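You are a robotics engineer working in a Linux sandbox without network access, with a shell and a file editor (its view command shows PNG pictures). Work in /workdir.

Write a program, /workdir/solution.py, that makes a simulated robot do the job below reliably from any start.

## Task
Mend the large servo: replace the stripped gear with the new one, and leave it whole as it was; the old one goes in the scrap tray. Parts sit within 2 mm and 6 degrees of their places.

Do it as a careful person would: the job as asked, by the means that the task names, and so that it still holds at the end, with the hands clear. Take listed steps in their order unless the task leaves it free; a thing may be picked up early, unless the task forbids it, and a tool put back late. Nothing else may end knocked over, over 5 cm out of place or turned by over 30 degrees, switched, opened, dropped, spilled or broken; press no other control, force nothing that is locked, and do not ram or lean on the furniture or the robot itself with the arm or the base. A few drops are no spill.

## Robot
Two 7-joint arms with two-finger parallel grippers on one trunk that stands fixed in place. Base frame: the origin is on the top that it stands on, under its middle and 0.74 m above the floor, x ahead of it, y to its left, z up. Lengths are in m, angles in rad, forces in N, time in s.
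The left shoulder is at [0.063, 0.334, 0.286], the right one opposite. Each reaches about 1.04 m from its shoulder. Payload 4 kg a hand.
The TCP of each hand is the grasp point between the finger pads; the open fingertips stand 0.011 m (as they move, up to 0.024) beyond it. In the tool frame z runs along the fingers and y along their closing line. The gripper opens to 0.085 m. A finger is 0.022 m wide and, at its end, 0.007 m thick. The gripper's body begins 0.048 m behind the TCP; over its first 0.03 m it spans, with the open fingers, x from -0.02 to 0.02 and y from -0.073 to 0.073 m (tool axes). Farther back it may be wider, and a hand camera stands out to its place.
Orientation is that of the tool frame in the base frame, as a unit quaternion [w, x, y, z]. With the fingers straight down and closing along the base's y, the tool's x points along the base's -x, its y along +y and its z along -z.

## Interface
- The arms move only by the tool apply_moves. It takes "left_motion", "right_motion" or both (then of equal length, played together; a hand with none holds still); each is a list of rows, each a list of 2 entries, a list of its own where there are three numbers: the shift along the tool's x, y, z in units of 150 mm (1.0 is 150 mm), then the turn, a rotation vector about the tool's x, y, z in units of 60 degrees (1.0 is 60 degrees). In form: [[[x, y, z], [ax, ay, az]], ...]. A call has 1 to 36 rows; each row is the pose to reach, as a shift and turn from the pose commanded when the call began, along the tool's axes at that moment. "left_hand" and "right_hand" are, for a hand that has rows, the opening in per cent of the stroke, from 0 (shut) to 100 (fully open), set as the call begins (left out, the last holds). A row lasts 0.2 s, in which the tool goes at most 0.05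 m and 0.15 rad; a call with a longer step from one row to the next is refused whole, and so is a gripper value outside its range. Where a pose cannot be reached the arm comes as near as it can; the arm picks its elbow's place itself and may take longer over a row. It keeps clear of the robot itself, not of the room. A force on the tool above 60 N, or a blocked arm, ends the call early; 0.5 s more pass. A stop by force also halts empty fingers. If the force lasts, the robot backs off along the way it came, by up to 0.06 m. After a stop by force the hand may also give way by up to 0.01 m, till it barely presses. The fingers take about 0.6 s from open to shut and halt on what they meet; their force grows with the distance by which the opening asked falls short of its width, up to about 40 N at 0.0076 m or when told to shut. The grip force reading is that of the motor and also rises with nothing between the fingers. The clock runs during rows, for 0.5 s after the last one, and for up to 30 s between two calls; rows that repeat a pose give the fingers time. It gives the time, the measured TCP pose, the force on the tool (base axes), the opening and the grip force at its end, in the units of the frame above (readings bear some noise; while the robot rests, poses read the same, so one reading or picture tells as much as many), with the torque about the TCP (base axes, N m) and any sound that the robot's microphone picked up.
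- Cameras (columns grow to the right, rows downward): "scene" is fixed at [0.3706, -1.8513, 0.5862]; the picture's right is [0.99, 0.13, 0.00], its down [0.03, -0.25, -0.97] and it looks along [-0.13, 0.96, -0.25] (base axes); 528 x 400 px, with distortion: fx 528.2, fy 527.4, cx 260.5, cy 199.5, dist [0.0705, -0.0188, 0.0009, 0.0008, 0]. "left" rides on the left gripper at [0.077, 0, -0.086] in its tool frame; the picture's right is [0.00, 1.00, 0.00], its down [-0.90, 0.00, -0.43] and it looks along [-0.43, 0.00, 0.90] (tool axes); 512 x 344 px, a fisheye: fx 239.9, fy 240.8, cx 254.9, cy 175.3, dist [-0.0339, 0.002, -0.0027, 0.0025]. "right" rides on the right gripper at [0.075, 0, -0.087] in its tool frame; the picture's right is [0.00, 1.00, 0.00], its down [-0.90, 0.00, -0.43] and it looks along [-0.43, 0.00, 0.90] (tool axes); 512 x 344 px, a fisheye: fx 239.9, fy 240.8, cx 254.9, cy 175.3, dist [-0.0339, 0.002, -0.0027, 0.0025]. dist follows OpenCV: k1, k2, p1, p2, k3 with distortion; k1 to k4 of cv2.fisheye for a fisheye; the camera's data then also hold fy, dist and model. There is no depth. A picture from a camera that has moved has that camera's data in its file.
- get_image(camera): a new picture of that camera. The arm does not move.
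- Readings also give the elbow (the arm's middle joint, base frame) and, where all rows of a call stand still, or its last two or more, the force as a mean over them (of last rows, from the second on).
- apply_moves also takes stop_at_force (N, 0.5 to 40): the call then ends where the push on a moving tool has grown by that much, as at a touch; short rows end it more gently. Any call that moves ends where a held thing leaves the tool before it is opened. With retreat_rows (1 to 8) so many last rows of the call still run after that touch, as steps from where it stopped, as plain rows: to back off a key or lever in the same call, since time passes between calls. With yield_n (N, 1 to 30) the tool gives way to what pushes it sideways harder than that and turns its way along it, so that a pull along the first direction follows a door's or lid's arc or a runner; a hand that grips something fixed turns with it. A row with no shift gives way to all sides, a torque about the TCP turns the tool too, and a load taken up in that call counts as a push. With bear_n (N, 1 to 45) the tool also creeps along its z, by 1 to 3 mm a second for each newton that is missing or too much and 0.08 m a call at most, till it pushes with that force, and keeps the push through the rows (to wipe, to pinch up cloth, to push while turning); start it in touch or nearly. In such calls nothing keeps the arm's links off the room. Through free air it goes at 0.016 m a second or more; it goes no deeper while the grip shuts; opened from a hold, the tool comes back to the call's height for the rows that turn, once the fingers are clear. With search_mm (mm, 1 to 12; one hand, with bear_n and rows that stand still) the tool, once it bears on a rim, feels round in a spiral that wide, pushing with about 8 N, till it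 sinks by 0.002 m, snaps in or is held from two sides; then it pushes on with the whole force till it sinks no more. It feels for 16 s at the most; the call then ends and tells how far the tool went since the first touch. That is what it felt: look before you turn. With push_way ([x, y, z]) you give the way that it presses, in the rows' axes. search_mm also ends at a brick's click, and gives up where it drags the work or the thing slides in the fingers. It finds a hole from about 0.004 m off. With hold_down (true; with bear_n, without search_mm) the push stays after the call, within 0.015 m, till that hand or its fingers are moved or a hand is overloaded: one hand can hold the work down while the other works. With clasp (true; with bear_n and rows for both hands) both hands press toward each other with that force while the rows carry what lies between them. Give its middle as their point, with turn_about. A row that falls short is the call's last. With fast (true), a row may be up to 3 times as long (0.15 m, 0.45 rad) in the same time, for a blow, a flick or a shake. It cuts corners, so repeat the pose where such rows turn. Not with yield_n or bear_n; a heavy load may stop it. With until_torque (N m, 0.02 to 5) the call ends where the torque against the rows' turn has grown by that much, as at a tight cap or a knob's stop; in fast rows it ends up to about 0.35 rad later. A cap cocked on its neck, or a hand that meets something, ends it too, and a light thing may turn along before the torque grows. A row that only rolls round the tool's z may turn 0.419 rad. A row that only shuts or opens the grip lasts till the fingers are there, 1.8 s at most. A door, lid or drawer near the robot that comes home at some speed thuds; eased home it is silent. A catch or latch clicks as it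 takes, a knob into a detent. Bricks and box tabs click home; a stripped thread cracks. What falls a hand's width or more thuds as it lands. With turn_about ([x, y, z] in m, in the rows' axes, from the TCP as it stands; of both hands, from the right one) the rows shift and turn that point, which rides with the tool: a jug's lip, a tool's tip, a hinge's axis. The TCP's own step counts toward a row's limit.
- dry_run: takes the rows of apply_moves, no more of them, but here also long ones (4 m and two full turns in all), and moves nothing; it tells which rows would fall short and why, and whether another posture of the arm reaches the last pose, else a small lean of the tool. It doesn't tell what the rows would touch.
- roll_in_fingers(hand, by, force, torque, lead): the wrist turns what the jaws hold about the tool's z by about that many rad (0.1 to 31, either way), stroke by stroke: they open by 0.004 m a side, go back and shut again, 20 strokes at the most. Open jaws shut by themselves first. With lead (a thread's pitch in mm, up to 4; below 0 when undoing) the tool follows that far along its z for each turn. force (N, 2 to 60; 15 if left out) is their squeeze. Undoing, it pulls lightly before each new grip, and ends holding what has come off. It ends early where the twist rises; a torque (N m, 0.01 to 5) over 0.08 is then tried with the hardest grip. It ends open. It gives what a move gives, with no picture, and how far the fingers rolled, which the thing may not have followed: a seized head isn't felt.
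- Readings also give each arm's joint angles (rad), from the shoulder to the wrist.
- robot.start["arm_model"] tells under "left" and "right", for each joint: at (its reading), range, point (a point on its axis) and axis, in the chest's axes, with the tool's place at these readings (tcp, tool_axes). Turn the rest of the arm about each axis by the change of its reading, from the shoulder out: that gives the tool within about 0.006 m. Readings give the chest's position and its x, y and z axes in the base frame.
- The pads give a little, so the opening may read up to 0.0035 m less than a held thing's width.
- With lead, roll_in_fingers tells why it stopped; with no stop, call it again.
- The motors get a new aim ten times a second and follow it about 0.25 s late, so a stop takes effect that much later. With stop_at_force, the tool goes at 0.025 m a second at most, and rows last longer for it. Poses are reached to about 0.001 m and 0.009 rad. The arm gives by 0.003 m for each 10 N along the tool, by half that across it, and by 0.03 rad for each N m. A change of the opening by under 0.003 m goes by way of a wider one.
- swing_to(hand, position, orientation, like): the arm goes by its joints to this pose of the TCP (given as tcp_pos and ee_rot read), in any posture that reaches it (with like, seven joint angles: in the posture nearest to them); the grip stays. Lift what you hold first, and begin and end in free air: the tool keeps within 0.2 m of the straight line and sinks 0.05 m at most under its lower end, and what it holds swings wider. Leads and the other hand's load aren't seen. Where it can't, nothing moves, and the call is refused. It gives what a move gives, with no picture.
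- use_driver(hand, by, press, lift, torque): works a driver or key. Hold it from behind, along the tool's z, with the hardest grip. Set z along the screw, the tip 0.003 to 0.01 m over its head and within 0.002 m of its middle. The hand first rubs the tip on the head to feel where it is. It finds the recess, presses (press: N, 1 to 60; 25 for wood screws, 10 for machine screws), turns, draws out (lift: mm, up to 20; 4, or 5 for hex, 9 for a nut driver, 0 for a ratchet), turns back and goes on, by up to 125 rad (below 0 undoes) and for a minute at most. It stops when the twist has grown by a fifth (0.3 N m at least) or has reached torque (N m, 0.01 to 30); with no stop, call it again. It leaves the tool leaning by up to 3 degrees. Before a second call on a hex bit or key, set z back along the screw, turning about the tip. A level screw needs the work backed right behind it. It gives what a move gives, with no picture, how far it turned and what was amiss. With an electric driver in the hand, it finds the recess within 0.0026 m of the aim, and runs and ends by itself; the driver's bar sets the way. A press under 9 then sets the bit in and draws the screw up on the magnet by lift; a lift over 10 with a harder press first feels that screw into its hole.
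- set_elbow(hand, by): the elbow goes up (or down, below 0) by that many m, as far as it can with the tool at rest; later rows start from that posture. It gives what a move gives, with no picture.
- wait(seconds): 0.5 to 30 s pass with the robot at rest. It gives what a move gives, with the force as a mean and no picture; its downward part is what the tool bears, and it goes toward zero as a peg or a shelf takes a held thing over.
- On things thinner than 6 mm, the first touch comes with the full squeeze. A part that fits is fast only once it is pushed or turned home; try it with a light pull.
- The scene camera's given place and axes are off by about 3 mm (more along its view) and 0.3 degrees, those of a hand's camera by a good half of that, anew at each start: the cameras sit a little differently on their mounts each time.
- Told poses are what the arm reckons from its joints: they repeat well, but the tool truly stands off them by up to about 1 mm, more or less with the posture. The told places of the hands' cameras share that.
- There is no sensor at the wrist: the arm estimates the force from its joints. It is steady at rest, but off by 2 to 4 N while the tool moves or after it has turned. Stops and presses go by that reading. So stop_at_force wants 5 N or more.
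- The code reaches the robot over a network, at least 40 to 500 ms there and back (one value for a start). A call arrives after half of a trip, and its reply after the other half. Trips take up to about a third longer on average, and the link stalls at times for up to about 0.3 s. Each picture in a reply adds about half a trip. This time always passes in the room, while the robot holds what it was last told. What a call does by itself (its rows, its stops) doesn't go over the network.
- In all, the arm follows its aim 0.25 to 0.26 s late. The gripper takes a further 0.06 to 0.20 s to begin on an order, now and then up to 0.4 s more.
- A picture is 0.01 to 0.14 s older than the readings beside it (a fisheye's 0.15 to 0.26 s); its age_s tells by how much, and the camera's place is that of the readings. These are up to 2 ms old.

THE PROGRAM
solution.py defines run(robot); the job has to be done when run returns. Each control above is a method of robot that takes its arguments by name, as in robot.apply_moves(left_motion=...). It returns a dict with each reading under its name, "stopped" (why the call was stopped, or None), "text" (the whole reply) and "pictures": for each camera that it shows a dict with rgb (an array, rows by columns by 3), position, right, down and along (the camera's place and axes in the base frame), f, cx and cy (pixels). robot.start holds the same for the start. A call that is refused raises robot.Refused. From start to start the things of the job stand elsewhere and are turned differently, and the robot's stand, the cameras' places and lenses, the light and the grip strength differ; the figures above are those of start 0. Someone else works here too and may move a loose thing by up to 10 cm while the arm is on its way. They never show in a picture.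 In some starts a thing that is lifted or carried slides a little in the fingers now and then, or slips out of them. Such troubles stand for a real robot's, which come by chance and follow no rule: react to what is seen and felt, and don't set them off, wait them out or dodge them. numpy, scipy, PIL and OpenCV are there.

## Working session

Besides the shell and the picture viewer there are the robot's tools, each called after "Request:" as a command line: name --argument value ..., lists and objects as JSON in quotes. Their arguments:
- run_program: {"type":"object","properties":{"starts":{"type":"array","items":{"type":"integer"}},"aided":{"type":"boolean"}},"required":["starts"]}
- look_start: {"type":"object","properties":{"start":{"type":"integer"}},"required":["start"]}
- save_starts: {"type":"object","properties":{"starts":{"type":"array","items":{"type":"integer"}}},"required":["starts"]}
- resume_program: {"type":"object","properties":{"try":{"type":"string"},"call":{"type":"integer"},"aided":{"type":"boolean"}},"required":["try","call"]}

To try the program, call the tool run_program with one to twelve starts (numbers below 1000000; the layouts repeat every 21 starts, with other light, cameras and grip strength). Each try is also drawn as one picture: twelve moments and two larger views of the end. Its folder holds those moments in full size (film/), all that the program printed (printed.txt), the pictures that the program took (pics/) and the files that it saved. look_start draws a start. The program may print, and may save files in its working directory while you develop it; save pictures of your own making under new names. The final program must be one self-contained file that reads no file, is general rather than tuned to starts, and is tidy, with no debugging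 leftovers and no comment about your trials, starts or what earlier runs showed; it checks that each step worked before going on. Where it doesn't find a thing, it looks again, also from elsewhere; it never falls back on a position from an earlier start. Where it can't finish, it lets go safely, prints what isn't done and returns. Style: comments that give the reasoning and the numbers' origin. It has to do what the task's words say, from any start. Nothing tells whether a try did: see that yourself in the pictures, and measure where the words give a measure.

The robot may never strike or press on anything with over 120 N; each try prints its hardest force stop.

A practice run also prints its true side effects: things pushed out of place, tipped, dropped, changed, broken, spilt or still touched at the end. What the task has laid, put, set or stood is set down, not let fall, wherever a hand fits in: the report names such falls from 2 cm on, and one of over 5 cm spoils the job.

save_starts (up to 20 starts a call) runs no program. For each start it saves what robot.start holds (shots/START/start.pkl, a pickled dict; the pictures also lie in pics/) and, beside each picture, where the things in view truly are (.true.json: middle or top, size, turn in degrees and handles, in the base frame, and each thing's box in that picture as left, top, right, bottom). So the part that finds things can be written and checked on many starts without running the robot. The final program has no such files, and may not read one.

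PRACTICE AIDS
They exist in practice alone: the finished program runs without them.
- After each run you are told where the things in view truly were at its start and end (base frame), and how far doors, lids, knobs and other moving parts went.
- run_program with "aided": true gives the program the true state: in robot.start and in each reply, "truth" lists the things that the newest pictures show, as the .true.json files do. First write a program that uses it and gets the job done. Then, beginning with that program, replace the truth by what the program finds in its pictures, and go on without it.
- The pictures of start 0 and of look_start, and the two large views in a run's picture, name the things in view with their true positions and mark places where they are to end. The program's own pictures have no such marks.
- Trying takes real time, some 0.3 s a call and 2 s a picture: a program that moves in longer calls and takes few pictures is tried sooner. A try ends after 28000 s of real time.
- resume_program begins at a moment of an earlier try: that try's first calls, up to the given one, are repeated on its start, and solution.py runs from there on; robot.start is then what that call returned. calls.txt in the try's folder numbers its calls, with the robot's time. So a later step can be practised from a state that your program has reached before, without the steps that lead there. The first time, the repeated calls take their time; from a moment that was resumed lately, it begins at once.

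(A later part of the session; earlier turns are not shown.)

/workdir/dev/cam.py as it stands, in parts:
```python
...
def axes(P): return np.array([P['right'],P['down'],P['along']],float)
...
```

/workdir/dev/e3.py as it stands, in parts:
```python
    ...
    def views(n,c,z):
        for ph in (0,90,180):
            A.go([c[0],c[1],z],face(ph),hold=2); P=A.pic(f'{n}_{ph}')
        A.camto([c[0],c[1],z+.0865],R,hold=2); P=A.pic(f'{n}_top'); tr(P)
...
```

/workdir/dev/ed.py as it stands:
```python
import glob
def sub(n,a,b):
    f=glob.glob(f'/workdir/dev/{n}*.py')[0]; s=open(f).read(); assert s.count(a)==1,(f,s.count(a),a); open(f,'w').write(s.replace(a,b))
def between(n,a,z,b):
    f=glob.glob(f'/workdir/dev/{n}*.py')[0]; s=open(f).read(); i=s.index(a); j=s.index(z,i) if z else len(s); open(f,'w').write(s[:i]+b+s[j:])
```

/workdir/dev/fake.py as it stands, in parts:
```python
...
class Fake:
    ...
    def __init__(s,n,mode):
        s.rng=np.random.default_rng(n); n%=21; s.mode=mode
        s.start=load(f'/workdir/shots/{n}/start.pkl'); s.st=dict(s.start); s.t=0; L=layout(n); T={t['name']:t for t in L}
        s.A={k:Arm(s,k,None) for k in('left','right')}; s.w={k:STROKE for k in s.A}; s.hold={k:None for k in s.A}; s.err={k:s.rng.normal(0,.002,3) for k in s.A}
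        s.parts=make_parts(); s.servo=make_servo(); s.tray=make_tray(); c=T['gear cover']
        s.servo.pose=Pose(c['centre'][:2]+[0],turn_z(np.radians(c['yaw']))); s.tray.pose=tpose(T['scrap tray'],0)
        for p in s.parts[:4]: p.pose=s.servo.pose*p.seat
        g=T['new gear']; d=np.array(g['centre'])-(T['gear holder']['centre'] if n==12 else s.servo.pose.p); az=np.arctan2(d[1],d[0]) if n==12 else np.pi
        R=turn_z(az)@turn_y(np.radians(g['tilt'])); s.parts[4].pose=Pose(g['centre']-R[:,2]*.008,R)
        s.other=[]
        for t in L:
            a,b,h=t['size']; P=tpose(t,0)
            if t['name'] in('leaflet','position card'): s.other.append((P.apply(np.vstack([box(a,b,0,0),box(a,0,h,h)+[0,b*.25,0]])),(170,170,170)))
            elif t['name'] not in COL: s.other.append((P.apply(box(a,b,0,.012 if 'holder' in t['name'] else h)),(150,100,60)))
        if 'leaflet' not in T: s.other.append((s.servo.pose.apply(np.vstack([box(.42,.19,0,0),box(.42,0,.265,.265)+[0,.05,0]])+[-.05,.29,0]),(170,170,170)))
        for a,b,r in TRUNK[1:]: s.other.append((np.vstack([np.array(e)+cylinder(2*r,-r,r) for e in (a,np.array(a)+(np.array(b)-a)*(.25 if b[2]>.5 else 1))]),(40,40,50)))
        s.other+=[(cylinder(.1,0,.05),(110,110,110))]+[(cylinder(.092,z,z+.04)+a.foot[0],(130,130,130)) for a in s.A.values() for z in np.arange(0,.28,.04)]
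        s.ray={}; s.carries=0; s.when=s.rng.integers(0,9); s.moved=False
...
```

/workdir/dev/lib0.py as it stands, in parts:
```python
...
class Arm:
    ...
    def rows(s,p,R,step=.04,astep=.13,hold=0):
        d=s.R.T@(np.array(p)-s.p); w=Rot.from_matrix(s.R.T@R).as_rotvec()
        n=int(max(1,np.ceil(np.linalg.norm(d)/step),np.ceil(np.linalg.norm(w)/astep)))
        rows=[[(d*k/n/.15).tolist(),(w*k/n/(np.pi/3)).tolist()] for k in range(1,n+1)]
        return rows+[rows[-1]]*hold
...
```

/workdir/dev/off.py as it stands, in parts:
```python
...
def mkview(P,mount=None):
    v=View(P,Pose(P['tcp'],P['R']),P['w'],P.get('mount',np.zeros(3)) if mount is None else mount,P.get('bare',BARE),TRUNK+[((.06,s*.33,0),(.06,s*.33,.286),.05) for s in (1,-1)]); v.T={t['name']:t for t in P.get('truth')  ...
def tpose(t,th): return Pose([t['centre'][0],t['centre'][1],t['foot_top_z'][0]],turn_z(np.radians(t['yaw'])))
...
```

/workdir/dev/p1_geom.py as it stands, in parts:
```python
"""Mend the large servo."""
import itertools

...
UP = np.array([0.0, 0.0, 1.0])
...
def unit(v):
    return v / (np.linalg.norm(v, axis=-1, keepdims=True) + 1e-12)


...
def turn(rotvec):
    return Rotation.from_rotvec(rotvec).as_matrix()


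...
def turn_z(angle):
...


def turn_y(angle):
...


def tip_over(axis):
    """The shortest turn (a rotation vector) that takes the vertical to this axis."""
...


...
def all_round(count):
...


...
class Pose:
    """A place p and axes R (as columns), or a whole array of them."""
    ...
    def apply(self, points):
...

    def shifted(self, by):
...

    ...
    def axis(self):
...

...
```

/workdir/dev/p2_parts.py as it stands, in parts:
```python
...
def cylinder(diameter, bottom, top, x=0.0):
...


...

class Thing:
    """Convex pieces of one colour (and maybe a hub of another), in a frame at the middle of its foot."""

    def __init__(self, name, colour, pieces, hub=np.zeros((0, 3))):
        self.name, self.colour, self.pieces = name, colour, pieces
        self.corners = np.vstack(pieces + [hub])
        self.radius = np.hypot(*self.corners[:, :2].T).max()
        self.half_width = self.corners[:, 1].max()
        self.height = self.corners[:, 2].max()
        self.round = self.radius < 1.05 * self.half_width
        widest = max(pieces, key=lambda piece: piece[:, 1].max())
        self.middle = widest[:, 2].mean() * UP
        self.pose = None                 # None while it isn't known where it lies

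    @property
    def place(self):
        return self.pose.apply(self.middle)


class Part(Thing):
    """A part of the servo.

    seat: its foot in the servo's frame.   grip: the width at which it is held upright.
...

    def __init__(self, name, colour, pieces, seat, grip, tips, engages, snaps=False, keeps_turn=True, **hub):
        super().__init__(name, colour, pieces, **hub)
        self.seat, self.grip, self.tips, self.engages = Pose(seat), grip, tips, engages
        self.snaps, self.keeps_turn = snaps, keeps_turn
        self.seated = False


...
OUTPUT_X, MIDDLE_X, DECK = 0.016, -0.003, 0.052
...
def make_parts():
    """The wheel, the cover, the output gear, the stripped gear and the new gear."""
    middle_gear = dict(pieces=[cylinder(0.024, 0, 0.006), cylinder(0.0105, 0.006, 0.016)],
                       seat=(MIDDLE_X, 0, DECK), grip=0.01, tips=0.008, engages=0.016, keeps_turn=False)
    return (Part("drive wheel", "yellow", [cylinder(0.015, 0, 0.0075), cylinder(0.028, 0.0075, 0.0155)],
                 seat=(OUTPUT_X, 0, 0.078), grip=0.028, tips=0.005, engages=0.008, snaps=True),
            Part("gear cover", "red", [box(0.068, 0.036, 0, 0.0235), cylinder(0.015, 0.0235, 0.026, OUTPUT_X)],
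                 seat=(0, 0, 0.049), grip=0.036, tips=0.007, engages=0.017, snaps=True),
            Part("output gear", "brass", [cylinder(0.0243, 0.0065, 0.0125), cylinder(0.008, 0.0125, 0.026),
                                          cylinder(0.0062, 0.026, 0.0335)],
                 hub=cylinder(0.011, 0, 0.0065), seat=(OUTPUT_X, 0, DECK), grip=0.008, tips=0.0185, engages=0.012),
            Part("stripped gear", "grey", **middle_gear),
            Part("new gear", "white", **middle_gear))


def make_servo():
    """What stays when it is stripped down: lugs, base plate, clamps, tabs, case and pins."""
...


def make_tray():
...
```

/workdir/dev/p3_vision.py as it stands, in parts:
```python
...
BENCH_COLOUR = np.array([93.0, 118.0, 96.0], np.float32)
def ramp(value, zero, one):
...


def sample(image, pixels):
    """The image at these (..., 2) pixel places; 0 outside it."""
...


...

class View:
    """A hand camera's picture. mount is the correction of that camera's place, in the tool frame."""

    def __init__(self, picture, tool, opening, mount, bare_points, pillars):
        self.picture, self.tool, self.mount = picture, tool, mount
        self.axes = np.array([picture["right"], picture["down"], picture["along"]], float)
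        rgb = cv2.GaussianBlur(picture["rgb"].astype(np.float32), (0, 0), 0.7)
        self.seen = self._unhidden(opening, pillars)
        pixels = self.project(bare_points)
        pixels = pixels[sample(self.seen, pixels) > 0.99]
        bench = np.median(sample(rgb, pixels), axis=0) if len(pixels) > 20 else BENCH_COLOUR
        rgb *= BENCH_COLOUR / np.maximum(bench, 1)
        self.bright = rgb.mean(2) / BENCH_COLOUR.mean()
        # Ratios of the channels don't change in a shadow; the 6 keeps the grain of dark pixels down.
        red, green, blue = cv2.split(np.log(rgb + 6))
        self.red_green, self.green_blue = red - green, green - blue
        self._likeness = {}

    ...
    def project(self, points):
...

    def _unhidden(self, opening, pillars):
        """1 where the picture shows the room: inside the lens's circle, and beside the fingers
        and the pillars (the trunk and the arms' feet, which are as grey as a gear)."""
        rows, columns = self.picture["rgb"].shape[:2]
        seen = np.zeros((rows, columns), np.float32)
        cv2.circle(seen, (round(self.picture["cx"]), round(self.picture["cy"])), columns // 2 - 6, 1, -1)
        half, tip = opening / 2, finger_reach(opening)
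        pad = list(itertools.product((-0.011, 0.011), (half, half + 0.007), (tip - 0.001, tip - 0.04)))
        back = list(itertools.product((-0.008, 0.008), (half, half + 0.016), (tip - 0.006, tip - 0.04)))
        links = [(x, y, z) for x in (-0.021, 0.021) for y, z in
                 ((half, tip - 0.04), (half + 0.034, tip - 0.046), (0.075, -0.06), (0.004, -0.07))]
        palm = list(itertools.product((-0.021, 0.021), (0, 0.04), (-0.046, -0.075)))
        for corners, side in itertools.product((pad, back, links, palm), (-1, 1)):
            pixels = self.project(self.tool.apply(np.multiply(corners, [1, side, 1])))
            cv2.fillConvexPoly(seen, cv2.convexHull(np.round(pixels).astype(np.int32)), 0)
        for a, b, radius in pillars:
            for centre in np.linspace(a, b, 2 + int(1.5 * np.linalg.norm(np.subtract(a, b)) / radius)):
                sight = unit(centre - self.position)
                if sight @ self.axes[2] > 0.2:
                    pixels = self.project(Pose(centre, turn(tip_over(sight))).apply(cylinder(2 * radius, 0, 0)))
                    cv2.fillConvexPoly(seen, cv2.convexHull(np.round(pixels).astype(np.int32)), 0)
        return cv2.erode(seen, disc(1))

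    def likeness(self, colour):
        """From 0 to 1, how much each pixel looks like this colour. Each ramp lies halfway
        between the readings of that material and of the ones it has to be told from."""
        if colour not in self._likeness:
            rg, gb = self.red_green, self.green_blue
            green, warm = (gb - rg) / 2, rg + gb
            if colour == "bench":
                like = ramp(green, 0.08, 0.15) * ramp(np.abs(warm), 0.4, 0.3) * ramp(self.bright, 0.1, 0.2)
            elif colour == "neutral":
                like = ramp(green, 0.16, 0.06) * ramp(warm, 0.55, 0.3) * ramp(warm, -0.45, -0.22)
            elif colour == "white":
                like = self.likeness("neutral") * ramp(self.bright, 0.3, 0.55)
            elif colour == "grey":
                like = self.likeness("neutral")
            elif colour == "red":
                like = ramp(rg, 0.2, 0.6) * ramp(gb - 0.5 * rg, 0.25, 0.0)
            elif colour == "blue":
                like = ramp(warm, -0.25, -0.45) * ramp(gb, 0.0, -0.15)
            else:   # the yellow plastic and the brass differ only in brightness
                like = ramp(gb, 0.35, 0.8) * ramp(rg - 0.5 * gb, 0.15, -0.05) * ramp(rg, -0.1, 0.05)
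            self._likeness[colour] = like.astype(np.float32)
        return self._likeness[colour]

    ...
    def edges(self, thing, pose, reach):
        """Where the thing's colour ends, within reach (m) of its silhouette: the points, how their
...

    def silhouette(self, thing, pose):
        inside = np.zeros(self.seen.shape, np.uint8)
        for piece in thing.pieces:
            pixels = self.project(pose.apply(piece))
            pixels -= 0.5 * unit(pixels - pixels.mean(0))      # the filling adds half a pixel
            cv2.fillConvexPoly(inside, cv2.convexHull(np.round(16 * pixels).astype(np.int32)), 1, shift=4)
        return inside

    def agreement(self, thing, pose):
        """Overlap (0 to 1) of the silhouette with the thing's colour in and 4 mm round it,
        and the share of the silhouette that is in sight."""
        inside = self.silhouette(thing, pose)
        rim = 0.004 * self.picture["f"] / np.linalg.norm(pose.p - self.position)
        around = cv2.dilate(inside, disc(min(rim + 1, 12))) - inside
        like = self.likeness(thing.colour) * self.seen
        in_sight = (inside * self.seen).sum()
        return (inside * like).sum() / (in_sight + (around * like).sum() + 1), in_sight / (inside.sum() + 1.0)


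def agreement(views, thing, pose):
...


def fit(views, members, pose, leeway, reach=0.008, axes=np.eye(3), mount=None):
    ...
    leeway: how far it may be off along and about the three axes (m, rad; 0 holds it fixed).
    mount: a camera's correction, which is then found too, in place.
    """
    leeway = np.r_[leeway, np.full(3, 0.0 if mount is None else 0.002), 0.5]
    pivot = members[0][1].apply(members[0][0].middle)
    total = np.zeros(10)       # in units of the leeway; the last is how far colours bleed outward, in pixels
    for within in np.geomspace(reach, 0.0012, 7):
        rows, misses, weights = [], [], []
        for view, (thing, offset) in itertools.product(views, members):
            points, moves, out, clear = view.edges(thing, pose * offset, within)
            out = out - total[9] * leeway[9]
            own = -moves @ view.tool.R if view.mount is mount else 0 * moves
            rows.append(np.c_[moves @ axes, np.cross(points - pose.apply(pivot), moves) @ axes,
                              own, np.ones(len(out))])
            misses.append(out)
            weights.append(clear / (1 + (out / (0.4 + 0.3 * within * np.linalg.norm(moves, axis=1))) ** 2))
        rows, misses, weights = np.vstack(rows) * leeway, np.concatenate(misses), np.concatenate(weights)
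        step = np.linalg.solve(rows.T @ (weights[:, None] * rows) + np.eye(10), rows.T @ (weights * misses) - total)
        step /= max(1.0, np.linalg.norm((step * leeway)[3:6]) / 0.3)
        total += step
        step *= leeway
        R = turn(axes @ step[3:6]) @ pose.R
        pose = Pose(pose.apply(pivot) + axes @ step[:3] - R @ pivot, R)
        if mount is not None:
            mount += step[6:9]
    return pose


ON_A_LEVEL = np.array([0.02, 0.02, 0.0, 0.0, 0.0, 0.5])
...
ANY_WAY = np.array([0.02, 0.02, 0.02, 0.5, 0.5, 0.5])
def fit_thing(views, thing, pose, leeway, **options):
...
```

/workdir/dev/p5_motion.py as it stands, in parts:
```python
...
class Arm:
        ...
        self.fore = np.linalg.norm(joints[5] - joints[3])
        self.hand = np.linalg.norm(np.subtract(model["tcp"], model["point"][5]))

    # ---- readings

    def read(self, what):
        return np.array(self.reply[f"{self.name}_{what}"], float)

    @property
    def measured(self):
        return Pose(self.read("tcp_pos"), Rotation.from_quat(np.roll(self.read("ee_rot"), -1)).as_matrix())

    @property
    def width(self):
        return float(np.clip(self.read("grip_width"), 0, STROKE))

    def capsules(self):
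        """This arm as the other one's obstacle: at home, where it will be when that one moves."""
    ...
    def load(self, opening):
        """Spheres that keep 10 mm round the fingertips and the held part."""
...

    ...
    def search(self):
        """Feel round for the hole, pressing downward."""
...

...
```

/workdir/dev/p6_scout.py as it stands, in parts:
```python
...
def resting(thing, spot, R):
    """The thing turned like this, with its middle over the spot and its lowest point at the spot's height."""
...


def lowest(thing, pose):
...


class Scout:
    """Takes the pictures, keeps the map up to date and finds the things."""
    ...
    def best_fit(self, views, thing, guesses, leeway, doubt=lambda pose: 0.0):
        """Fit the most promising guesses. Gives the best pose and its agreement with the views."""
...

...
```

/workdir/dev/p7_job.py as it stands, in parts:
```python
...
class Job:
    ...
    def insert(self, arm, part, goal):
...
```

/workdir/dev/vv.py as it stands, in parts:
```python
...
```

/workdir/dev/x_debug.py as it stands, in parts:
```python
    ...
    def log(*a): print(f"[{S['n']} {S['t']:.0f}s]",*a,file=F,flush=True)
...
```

View /tmp/v.png

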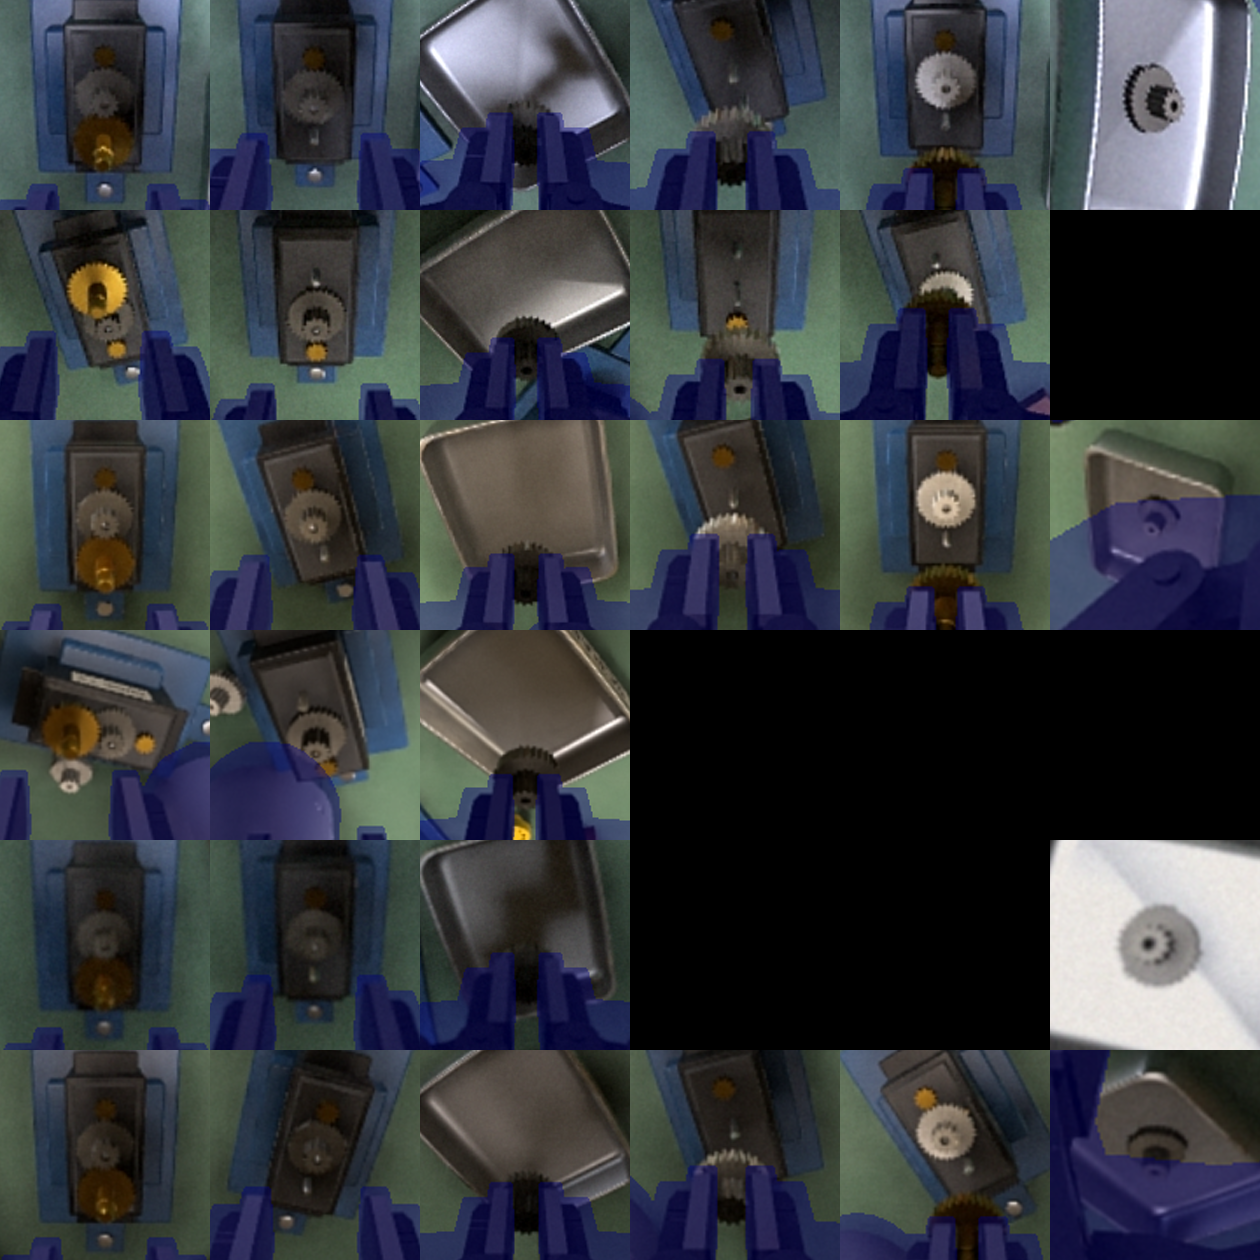

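```bash
cd /workdir
python3 - <<'E'
import sys; sys.path.insert(0,'dev')
from ed import *
between('p2','class Thing:','    @property\n    def place','''class Thing:
    """Convex pieces of one colour, in a frame at the middle of its foot.

    hub: a piece that can't be told by its colour.
    holes: those that show as dark dots, each as (x, z, diameter, +1 if it faces up or -1).
    """

    def __init__(self, name, colour, pieces, hub=np.zeros((0, 3)), holes=()):
        self.name, self.colour, self.pieces, self.holes = name, colour, pieces, holes
        self.corners = np.vstack(pieces + [hub])
        self.radius = np.hypot(*self.corners[:, :2].T).max()
        self.half_width = self.corners[:, 1].max()
        self.round = self.radius < 1.05 * self.half_width
        widest = max(pieces, key=lambda piece: piece[:, 1].max())
        self.middle = widest[:, 2].mean() * UP
        self.pose = None                 # None while it is held, or it isn't known where it lies
        self.last_pose = None

    def lose(self):
        self.pose, self.last_pose = None, self.pose or self.last_pose

''')
sub('p2',"keeps_turn=True, **hub):\n        super().__init__(name, colour, pieces, **hub)","keeps_turn=True, **shape):\n        super().__init__(name, colour, pieces, **shape)")
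sub('p2',"""pieces=[cylinder(0.024, 0, 0.006), cylinder(0.0105, 0.006, 0.016)],
""","""pieces=[cylinder(0.0245, 0, 0.006), cylinder(0.0105, 0.006, 0.016)],
                       holes=[(0, 0.016, 0.004, 1), (0, 0, 0.004, -1)],
""")
sub('p2',"""                 seat=(OUTPUT_X, 0, 0.078), grip""","""                 holes=[(0, 0, 0.0075, -1)],
                 seat=(OUTPUT_X, 0, 0.078), grip""")
sub('p2',"""                 seat=(0, 0, 0.049), grip""","""                 holes=[(OUTPUT_X, 0.026, 0.009, 1)],
                 seat=(0, 0, 0.049), grip""")
sub('p1',"import itertools","import copy\nimport itertools")
sub('p3','''    def likeness(self, colour):''','''    def past(self, things, level):
        """This view, less what these things hide of anything that lies at this height."""
        view = copy.copy(self)
        view.seen = self.seen.copy()
        for thing in things:
            for corners in map(thing.pose.apply, thing.pieces):
                if corners[:, 2].max() > level and (unit(corners - self.position) @ self.axes[2]).min() > 0.1:
                    corners[:, 2] = np.maximum(corners[:, 2], level)
                    blot(view.seen, self.project(corners + 0.002 * unit(corners - corners.mean(0))))
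        return view

    def likeness(self, colour):''')
sub('p3','''class View:''','''def blot(image, pixels):
    cv2.fillConvexPoly(image, cv2.convexHull(np.round(pixels).astype(np.int32)), 0)


class View:''')
sub('p3','''            pixels = self.project(self.tool.apply(np.multiply(corners, [1, side, 1])))
            cv2.fillConvexPoly(seen, cv2.convexHull(np.round(pixels).astype(np.int32)), 0)
''','''            blot(seen, self.project(self.tool.apply(np.multiply(corners, [1, side, 1]))))
''')
sub('p3','''                    pixels = self.project(Pose(centre, turn(tip_over(sight))).apply(cylinder(2 * radius, 0, 0)))
                    cv2.fillConvexPoly(seen, cv2.convexHull(np.round(pixels).astype(np.int32)), 0)
''','''                    blot(seen, self.project(Pose(centre, turn(tip_over(sight))).apply(cylinder(2 * radius, 0, 0))))
''')
between('p3','''            elif colour == "neutral":''','''            elif colour == "red":''','''            elif colour == "neutral":
                like = ramp(green, 0.16, 0.06) * ramp(warm, 0.55, 0.3) * ramp(warm, -0.45, -0.22)
            elif colour in ("white", "grey"):
                like = ramp(green, 0.17, 0.09) * ramp(warm, 0.8, 0.55) * ramp(warm, -0.25, -0.05) * ramp(self.bright, 0.1, 0.25)
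''')
sub('p3','''    def silhouette(self, thing, pose):''','''    def dot(self, hole, pose, reach):
        """The darkest dot within reach (m) of where a hole should show, given like two edges."""
        x, z, diameter, _ = hole
        point = pose.apply([x, 0, z])
        pixel, scale = self.project(point), self.picture["f"] / np.linalg.norm(point - self.position)
        steps = np.arange(-1, 1.01, 0.1) * (reach * scale + 1)
        offsets = np.stack(np.meshgrid(steps, steps), -1).reshape(-1, 2)
        ring = cylinder(1.8 * diameter * scale, 0, 0)[:24:2, :2]
        # A dot is darker than all round it, which a shadow or a flank isn't.
        rim = sample(self.bright, pixel + offsets[:, None] + ring).min(1)
        depth = 1 - sample(self.bright, pixel + offsets[:, None] + 0.2 * ring).mean(1) / (rim + 0.01)
        best = np.argmax(depth)
        moves = (self.project(point + 1e-4 * np.eye(3)) - pixel).T / 1e-4
        return np.array([point, point]), moves, offsets[best], np.full(2, ramp(depth[best], 0.1, 0.3))

    def faces(self, hole, pose):
        """From 0 to 1, how well a hole is in sight; from over 60 degrees aside it is no dot."""
        point = pose.apply([hole[0], 0, hole[1]])
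        squarely = hole[3] * pose.axis @ unit(self.position - point)
        return ramp(squarely, 0.5, 0.75) * sample(self.seen, self.project(point[None]))[0]

    def silhouette(self, thing, pose):''')
sub('p3','''        return (inside * like).sum() / (in_sight + (around * like).sum() + 1), in_sight / (inside.sum() + 1.0)
''','''        overlap = (inside * like).sum() / (in_sight + (around * like).sum() + 1)
        for hole in thing.holes:
            if weight := self.faces(hole, pose):
                overlap *= 1 + weight * (0.35 * self.dot(hole, pose, 0.0005)[3][0] - 0.3)
        return overlap, in_sight / (inside.sum() + 1.0)
''')
between('p3','''        for view, (thing, offset) in itertools.product(views, members):''','''        rows, misses, weights = np.vstack''','''        for view, (thing, offset) in itertools.product(views, members):
            # A dot counts as much as ten points on an edge, and doesn't bleed.
            clues = [(view.edges(thing, pose * offset, within), 1.0, 1.0)]
            clues += [(view.dot(hole, pose * offset, within), 10 * weight, 0.0)
                      for hole in thing.holes if (weight := view.faces(hole, pose * offset))]
            for (points, moves, out, clear), weight, bleeds in clues:
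                out = out - bleeds * total[9] * leeway[9]
                own = -moves @ view.tool.R if view.mount is mount else 0 * moves
                rows.append(np.c_[moves @ axes, np.cross(points - pose.apply(pivot), moves) @ axes,
                                  own, np.full(len(out), bleeds)])
                misses.append(out)
                weights.append(weight * clear / (1 + (out / (0.4 + 0.3 * within * np.linalg.norm(moves, axis=1))) ** 2))
''')
E
cat > dev/evalgear.py <<'E'
exec(open('/workdir/dev/off.py').read())
import re
TH={t.name:t for t in (*make_parts(),make_servo(),make_tray())}
def known(P,but):
    L=[]
    for n,(p,R) in P['poses'].items():
        if n!=but: t=copy.copy(TH[n]); t.pose=Pose(p,R); L.append(t)
    return L
if __name__=='__main__':
  for d in sorted(glob.glob('/workdir/runs/01[014]*')):
    V=load(d+'/views.pkl'); last=None
    for line in open(d+'/log.txt'):
        m=re.search(r'look (\d+)',line)
        if m: last=int(m[1])
        m=re.search(r'(best_fit|confirm) (new gear|gear cover)',line)
        if m:
            th=TH[m[2]]; vs=[mkview(P).past(known(P,th.name),.008) for P in V[last-2*(m[1]=='best_fit'):last+1]]; t=vs[-1].T.get(th.name)
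            if not t: continue
            n=[float(x) for x in re.findall(r'-?\d+\.\d*',line.split(m[2])[1])[:5]]; spot=np.array(n[:3])/1000
            if m[1]=='confirm':
                if t['tilt']>3 or 'False' in line: continue
                p=fit_thing(vs,th,Pose(spot,turn_z(np.radians(n[3]))),ON_A_LEVEL,reach=.006)
            elif th.round:
                turns=[turn_z(y)@turn_y(a) for y in all_round(6) for a in(.7,1.57,2.1)]+[np.eye(3),turn_y(np.pi)]
                p,_=Scout.best_fit(None,vs,th,[resting(th,spot*[1,1,0],R) for R in turns],ANY_WAY,lambda p:.01*p.tilt+.2*ramp(lowest(th,p),-.002,-.008))
            else: continue
            print(d[-3:],m[1],th.name,'err',(p.apply([0,0,.008 if th.round else .013])-t['centre'])*1000,f"tilt {np.degrees(p.tilt):.0f}/{t['tilt']} match {agreement(vs,th,p):.2f}",[f'{v.agreement(th,p)[0]:.2f}/{v.agreement(th,p)[1]:.1f} d{v.dot(th.holes[0],p,.0005)[3][0]:.1f}' for v in vs])
E
python3 dev/evalgear.py
```

```text
106 best_fit new gear err [0.7  1.72 0.88] tilt 0/0 match 0.94 ['0.95/1.0 d1.0', '0.91/1.0 d1.0', '0.97/1.0 d1.0']
106 confirm new gear err [1.41 1.02 0.  ] tilt 0/0 match 0.73 ['0.73/1.0 d1.0']
106 confirm gear cover err [0.68 1.48 0.  ] tilt 0/0 match 1.01 ['1.01/1.0 d1.0']
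106 confirm gear cover err [1.63 0.78 0.  ] tilt 0/0 match 1.02 ['1.02/1.0 d1.0']
107 best_fit new gear err [-0.07 -0.72  0.18] tilt 1/0 match 0.95 ['0.97/1.0 d1.0', '0.95/1.0 d1.0', '0.94/1.0 d1.0']
107 best_fit new gear err [ 0.09 -1.1   0.51] tilt 1/0 match 0.96 ['0.95/1.0 d1.0', '0.96/1.0 d1.0', '0.98/1.0 d1.0']
107 confirm new gear err [-0.93 -0.84  1.  ] tilt 0/0 match 0.97 ['0.97/1.0 d1.0']
107 confirm new gear err [ 0.34 -0.99  0.  ] tilt 0/0 match 0.96 ['0.96/1.0 d1.0']
107 confirm gear cover err [-0.94 -0.41  0.  ] tilt 0/0 match 1.00 ['1.00/1.0 d1.0']
109 best_fit new gear err [-0.87  0.18  1.18] tilt 1/0 match 0.94 ['0.90/1.0 d1.0', '0.94/1.0 d1.0', '0.97/1.0 d1.0']
109 confirm new gear err [-0.93  0.35  2.  ] tilt 0/0 match 0.98 ['0.98/1.0 d1.0']
109 confirm new gear err [-1.14  0.58  0.  ] tilt 0/0 match 0.96 ['0.96/1.0 d1.0']
109 confirm gear cover err [-0.86 -1.06  0.  ] tilt 0/0 match 1.02 ['1.02/1.0 d1.0']
126 best_fit new gear err [48.   69.74 -4.78] tilt 98/22 match 0.20 ['0.18/1.0 d0.0', '0.19/1.0 d0.0', '0.22/1.0 d0.0']
126 best_fit new gear err [ 47.33 -65.39  -2.33] tilt 109/22 match 0.11 ['0.08/0.5 d0.0', '0.08/1.0 d0.0', '0.17/0.9 d0.0']
126 best_fit new gear err [-84.71  55.07  -1.94] tilt 26/22 match 0.38 ['0.49/1.0 d0.0', '0.43/1.0 d0.0', '0.23/1.0 d0.0']
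129 best_fit new gear err [-1.32  0.76  0.89] tilt 1/0 match 0.66 ['0.61/1.0 d1.0', '0.70/1.0 d1.0', '0.67/1.0 d1.0']
129 confirm new gear err [-1.02  0.44  0.8 ] tilt 0/0 match 0.84 ['0.84/1.0 d1.0']
129 confirm new gear err [-1.64  1.27  0.  ] tilt 0/0 match 0.97 ['0.97/1.0 d1.0']
129 confirm gear cover err [-1.5   0.61  0.  ] tilt 0/0 match 1.02 ['1.02/1.0 d1.0']
137 best_fit new gear err [0.72 0.41 0.93] tilt 19/20 match 0.82 ['0.81/1.0 d0.5', '0.93/1.0 d1.0', '0.72/1.0 d0.3']
137 best_fit new gear err [109.15 118.57   0.37] tilt 114/0 match 0.18 ['0.24/1.0 d0.0', '0.08/1.0 d0.0', '0.23/1.0 d0.0']
137 best_fit new gear err [0.77 0.09 0.44] tilt 4/0 match 0.81 ['0.89/1.0 d0.8', '0.89/1.0 d0.9', '0.64/1.0 d0.0']
138 best_fit new gear err [ 0.03 -0.74  0.48] tilt 46/44 match 0.81 ['0.83/1.0 d1.0', '0.85/1.0 d1.0', '0.74/1.0 d0.0']
138 confirm new gear err [-0.24 -0.47  0.  ] tilt 0/0 match 0.96 ['0.96/1.0 d1.0']
138 confirm gear cover err [ 0.34 -1.91  0.  ] tilt 0/0 match 1.01 ['1.01/1.0 d1.0']
```

```bash
cd /workdir && cat > /tmp/c.py <<'E'
__name__='x'; exec(open('/workdir/dev/evalgear.py').read())
G=[];W=[]
for f in sorted(glob.glob('/workdir/runs/01*/views.pkl')):
    for i,P in enumerate(load(f)):
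        if not P.get('truth') or 'poses' not in P: continue
        v=mkview(P).past(known(P,'new gear'),.006); t=v.T.get('new gear')
        if t and t['tilt']<25 and t['centre'][2]<.03 and np.linalg.norm(v.position-t['centre'])<.25 and 'servo' in P['poses']:
            px=v.project(t['centre']+cylinder(.016,0,0))
            if sample(v.seen,px).mean()>.9:
                warm=v.red_green+v.green_blue; green=(v.green_blue-v.red_green)/2
                q=v.project(np.vstack([np.r_[t['centre'][:2],0]+cylinder(d,0,0) for d in(.05,.08,.11)])); q=q[(sample(green,q)>.13)&(sample(v.seen,q)>.9)]
                print(f[14:26],i,*[f'{np.median(sample(a,px)):.2f}' for a in(green,warm,v.bright)],'bench',*[f'{np.median(sample(a,q)):.2f}' for a in(green,warm,v.bright)],end=' ')
                h=v.T.get('gear holder')
                if h and np.linalg.norm(np.subtract(h['centre'],t['centre']))<.1:
                    q=v.project(tpose(h,0).apply(cylinder(.03,.012,.012))); print('wood',*[f'{np.median(sample(a,q)):.2f}' for a in(green,warm,v.bright)],end='')
                print()
E
python3 /tmp/c.py | awk '$4>0.2 || /wood/ || $5<0.8'
```

```text
014_start129 10 0.03 0.00 1.99 bench 0.22 -0.09 1.05 wood 0.06 0.63 1.17
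014_start129 11 0.02 0.07 1.81 bench 0.22 -0.05 0.94 wood 0.07 0.72 0.96
014_start129 12 0.02 0.05 1.90 bench 0.21 -0.05 0.94 wood 0.03 0.57 1.19
014_start129 18 0.03 0.08 1.32 bench 0.20 -0.06 0.95 wood 0.10 0.78 0.66
```

```bash
cd /workdir && python3 /tmp/c.py | head -50 | cut -c4- | paste - - 
```

```text
_start106 10 0.04 0.08 1.47 bench 0.22 -0.07 0.86 	_start106 11 0.06 0.09 1.08 bench 0.24 -0.06 0.64 
_start106 12 0.05 0.15 1.17 bench 0.23 -0.04 0.82 	_start106 18 0.10 0.18 0.88 bench 0.26 -0.04 0.79 
_start107 8 0.03 0.05 2.15 bench 0.21 -0.06 1.11 	_start107 12 0.06 0.14 1.53 bench 0.24 -0.01 0.87 
_start107 13 0.04 0.08 1.71 bench 0.23 -0.03 0.97 	_start107 14 0.03 0.06 1.07 bench 0.20 -0.11 0.78 
_start107 16 0.02 -0.01 2.02 bench 0.20 -0.12 1.09 	_start107 17 0.05 0.07 2.16 bench 0.23 -0.04 1.12 
_start107 18 0.03 0.07 2.14 bench 0.22 -0.05 1.14 	_start107 20 0.08 0.14 1.66 bench 0.27 -0.01 1.09 
_start107 21 0.02 0.05 1.10 bench 0.21 -0.10 0.71 	_start107 22 0.06 0.10 1.59 bench 0.26 -0.04 0.89 
_start107 23 0.06 0.05 1.98 bench 0.26 -0.07 1.05 	_start107 24 0.04 0.16 1.27 bench 0.22 0.02 0.74 
_start107 25 0.03 0.09 0.99 bench 0.20 -0.08 0.71 	_start109 10 0.09 0.13 1.51 bench 0.27 -0.00 0.84 
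_start109 11 0.08 0.10 1.34 bench 0.26 -0.05 0.71 	_start109 12 0.05 0.09 1.57 bench 0.25 -0.04 0.76 
_start109 18 0.06 0.19 1.06 bench 0.24 0.01 0.75 	_start109 19 0.06 0.14 1.27 bench 0.23 -0.05 0.92 
_start126 7 0.04 0.05 1.75 bench 0.22 -0.06 0.94 	_start126 11 0.08 0.09 1.09 bench 0.26 -0.07 0.79 
_start126 15 0.05 0.02 1.47 bench 0.24 -0.11 0.85 	_start126 16 0.05 0.07 1.71 bench 0.23 -0.05 0.94 
_start126 17 0.04 0.00 1.88 bench 0.23 -0.13 1.10 	_start126 19 0.13 0.05 1.53 bench 0.31 -0.08 0.78 
_start126 21 0.05 0.06 1.07 bench 0.22 -0.07 0.67 	_start126 23 0.05 0.07 1.30 bench 0.24 -0.06 0.79 
_start129 10 0.03 0.00 1.99 bench 0.22 -0.09 1.05 wood 0.06 0.63 1.17	_start129 11 0.02 0.07 1.81 bench 0.22 -0.05 0.94 wood 0.07 0.72 0.96
_start129 12 0.02 0.05 1.90 bench 0.21 -0.05 0.94 wood 0.03 0.57 1.19	_start129 18 0.03 0.08 1.32 bench 0.20 -0.06 0.95 wood 0.10 0.78 0.66
_start129 19 0.05 0.12 1.29 bench 0.23 -0.07 0.96 	_start137 6 0.04 0.10 1.03 bench 0.23 -0.06 0.70 
_start137 7 0.03 0.08 1.58 bench 0.22 -0.06 0.92 	_start137 10 0.06 0.09 0.90 bench 0.24 -0.07 0.71 
_start137 11 0.03 0.13 0.89 bench 0.21 -0.05 0.68 	_start137 12 0.05 0.08 1.31 bench 0.23 -0.06 0.74 
_start137 14 0.06 0.07 1.56 bench 0.25 -0.08 0.92 	_start137 19 0.03 0.11 1.54 bench 0.23 -0.05 1.15 
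_start137 24 0.04 0.03 1.38 bench 0.23 -0.13 0.99 	_start137 26 0.06 0.13 0.95 bench 0.23 -0.06 0.88 
_start137 27 0.03 0.09 1.43 bench 0.22 -0.06 1.12 	_start137 28 0.07 0.14 1.07 bench 0.26 -0.01 0.77 
_start138 19 0.06 0.11 1.24 bench 0.24 -0.03 0.69 	
```

```bash
cd /workdir && python3 - <<'E'
import sys; sys.path.insert(0,'dev')
from ed import *
sub('p3',"ramp(warm, 0.8, 0.55) * ramp(warm, -0.25, -0.05)","ramp(warm, 0.55, 0.35) * ramp(warm, -0.25, -0.08)")
sub('p3','''        pixels = pixels[sample(self.seen, pixels) > 0.99]
        bench = np.median(sample(rgb, pixels), axis=0) if len(pixels) > 20 else BENCH_COLOUR
        rgb *= BENCH_COLOUR / np.maximum(bench, 1)
''','''        bench = sample(rgb, pixels)[sample(self.seen, pixels) > 0.99] + 1
        if len(bench) > 20:
            # Some of these points are hidden behind things, and are less green for it.
            green = np.log(bench) @ [-0.5, 1, -0.5]
            rgb *= BENCH_COLOUR / np.median(bench[green > np.percentile(green, 80) - 0.08], axis=0)
''')
E
python3 dev/evalgear.py | grep -v cover | cut -c1-130
```

```text
106 best_fit new gear err [0.72 1.7  0.83] tilt 1/0 match 0.95 ['0.95/1.0 d1.0', '0.93/1.0 d1.0', '0.96/1.0 d1.0']
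106 confirm new gear err [1.34 1.03 0.  ] tilt 0/0 match 0.89 ['0.89/1.0 d1.0']
107 best_fit new gear err [-0.1  -0.79  0.19] tilt 1/0 match 0.94 ['0.97/1.0 d1.0', '0.92/1.0 d1.0', '0.94/1.0 d1.0']
107 best_fit new gear err [ 0.01 -1.08  0.42] tilt 1/0 match 0.94 ['0.95/1.0 d1.0', '0.95/1.0 d1.0', '0.94/1.0 d1.0']
107 confirm new gear err [-0.93 -0.84  1.  ] tilt 0/0 match 0.96 ['0.96/1.0 d1.0']
107 confirm new gear err [ 0.37 -0.93 -0.  ] tilt 0/0 match 0.96 ['0.96/1.0 d1.0']
109 best_fit new gear err [-0.93  0.18  1.41] tilt 0/0 match 0.94 ['0.95/1.0 d1.0', '0.94/1.0 d1.0', '0.94/1.0 d1.0']
109 confirm new gear err [-0.89  0.3   2.  ] tilt 0/0 match 0.97 ['0.97/1.0 d1.0']
109 confirm new gear err [-1.14  0.57  0.  ] tilt 0/0 match 0.95 ['0.95/1.0 d1.0']
126 best_fit new gear err [47.96 70.4  -4.63] tilt 99/22 match 0.21 ['0.20/1.0 d0.0', '0.18/1.0 d0.0', '0.26/1.0 d0.0']
126 best_fit new gear err [ 47.18 -67.08  -3.56] tilt 112/22 match 0.21 ['0.16/0.5 d0.0', '0.25/1.0 d0.0', '0.19/0.9 d0.0']
126 best_fit new gear err [-83.42  58.08  -3.37] tilt 101/22 match 0.55 ['0.60/1.0 d0.0', '0.47/1.0 d0.0', '0.58/1.0 d0.0']
129 best_fit new gear err [-1.23  0.99  0.63] tilt 1/0 match 0.87 ['0.85/1.0 d1.0', '0.87/1.0 d1.0', '0.88/1.0 d1.0']
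129 confirm new gear err [-1.29  0.63  0.8 ] tilt 0/0 match 0.93 ['0.93/1.0 d1.0']
129 confirm new gear err [-1.65  1.25  0.  ] tilt 0/0 match 0.97 ['0.97/1.0 d1.0']
137 best_fit new gear err [0.72 0.37 0.84] tilt 19/20 match 0.79 ['0.79/1.0 d0.5', '0.89/1.0 d1.0', '0.69/1.0 d0.3']
137 best_fit new gear err [105.79 114.74  19.87] tilt 90/0 match 0.17 ['0.21/1.0 d0.0', '0.15/1.0 d0.0', '0.15/1.0 d0.0']
137 best_fit new gear err [0.87 0.08 0.48] tilt 4/0 match 0.78 ['0.83/1.0 d0.8', '0.88/1.0 d0.9', '0.62/1.0 d0.0']
138 best_fit new gear err [ 0.38 -0.73  0.62] tilt 45/44 match 0.88 ['0.94/1.0 d1.0', '0.88/1.0 d1.0', '0.82/1.0 d0.0']
138 confirm new gear err [-0.22 -0.46  0.  ] tilt 0/0 match 0.93 ['0.93/1.0 d1.0']
```

```bash
cd /workdir && cat > /tmp/c.py <<'E'
__name__='x'; exec(open('/workdir/dev/evalgear.py').read())
def depth(v,pose,k,mode,reach):
    point=pose.apply([0,0,.016]); pixel=v.project(point); scale=240/np.linalg.norm(point-v.position)
    steps=np.arange(-1,1.01,.1)*(reach*scale+1); off=np.stack(np.meshgrid(steps,steps),-1).reshape(-1,2)
    ring=v.project(pose.apply(cylinder(k*.004,.016,.016)[:24:2]))-pixel
    r=sample(v.bright,pixel+off[:,None]+ring); rim=r.min(1) if mode==0 else ((r+np.roll(r,6,1))/2).min(1) if mode==1 else np.sort(r,1)[:,2]
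    return (1-sample(v.bright,pixel+off[:,None]+.2*ring).mean(1)/(rim+.01)).max()
R=[];F=[];rng=np.random.default_rng(0); M=[(k,m) for k in(1.6,1.9) for m in(0,1,2)]
for f in sorted(glob.glob('/workdir/runs/01*/views.pkl')):
    for i,P in enumerate(load(f)):
        if not P.get('truth') or 'poses' not in P: continue
        v=mkview(P).past(known(P,'new gear'),.006); t=v.T.get('new gear')
        if t and t['tilt']<3 and t['centre'][2]<.03 and np.linalg.norm(v.position-t['centre'])<.27 and 'servo' in P['poses']:
            p=tpose(t,0)
            if v.faces(TH['new gear'].holes[0],p)>.5:
                R.append([depth(v,p,k,m,.0015) for k,m in M]+[np.linalg.norm(v.position-t['centre']),int(f[23:26]),i])
                for a in all_round(6): F.append([depth(v,p.shifted(.006*turn_z(a)[:,0]),k,m,.0005) for k,m in M])
R=np.array(R); print(R[np.argsort(R[:,0])[:8]]); print(np.median(R,0)); print(np.percentile(F,[50,80,90,97],axis=0))
E
python3 /tmp/c.py
```

```text
[[  0.12   0.15   0.14   0.11   0.12   0.12   0.27 137.    16.  ]
 [  0.13   0.29   0.16   0.07   0.27   0.12   0.24 137.    28.  ]
 [  0.17   0.2    0.18   0.14   0.18   0.16   0.27 137.    15.  ]
 [  0.25   0.35   0.3    0.28   0.39   0.35   0.23 137.    26.  ]
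 [  0.29   0.41   0.33   0.22   0.39   0.29   0.21 137.    24.  ]
 [  0.3    0.38   0.32   0.28   0.39   0.3    0.24 137.    27.  ]
 [  0.34   0.36   0.36   0.32   0.33   0.34   0.26 109.    16.  ]
 [  0.4    0.4    0.4    0.37   0.39   0.38   0.26 109.    15.  ]]
[  0.65   0.68   0.67   0.62   0.65   0.64   0.19 109.    16.5 ]
[[-0.14  0.02  0.02 -0.2   0.01  0.01]
 [-0.    0.17  0.17 -0.01  0.2   0.18]
 [ 0.04  0.28  0.28  0.07  0.31  0.32]
 [ 0.2   0.37  0.39  0.18  0.42  0.41]]
```

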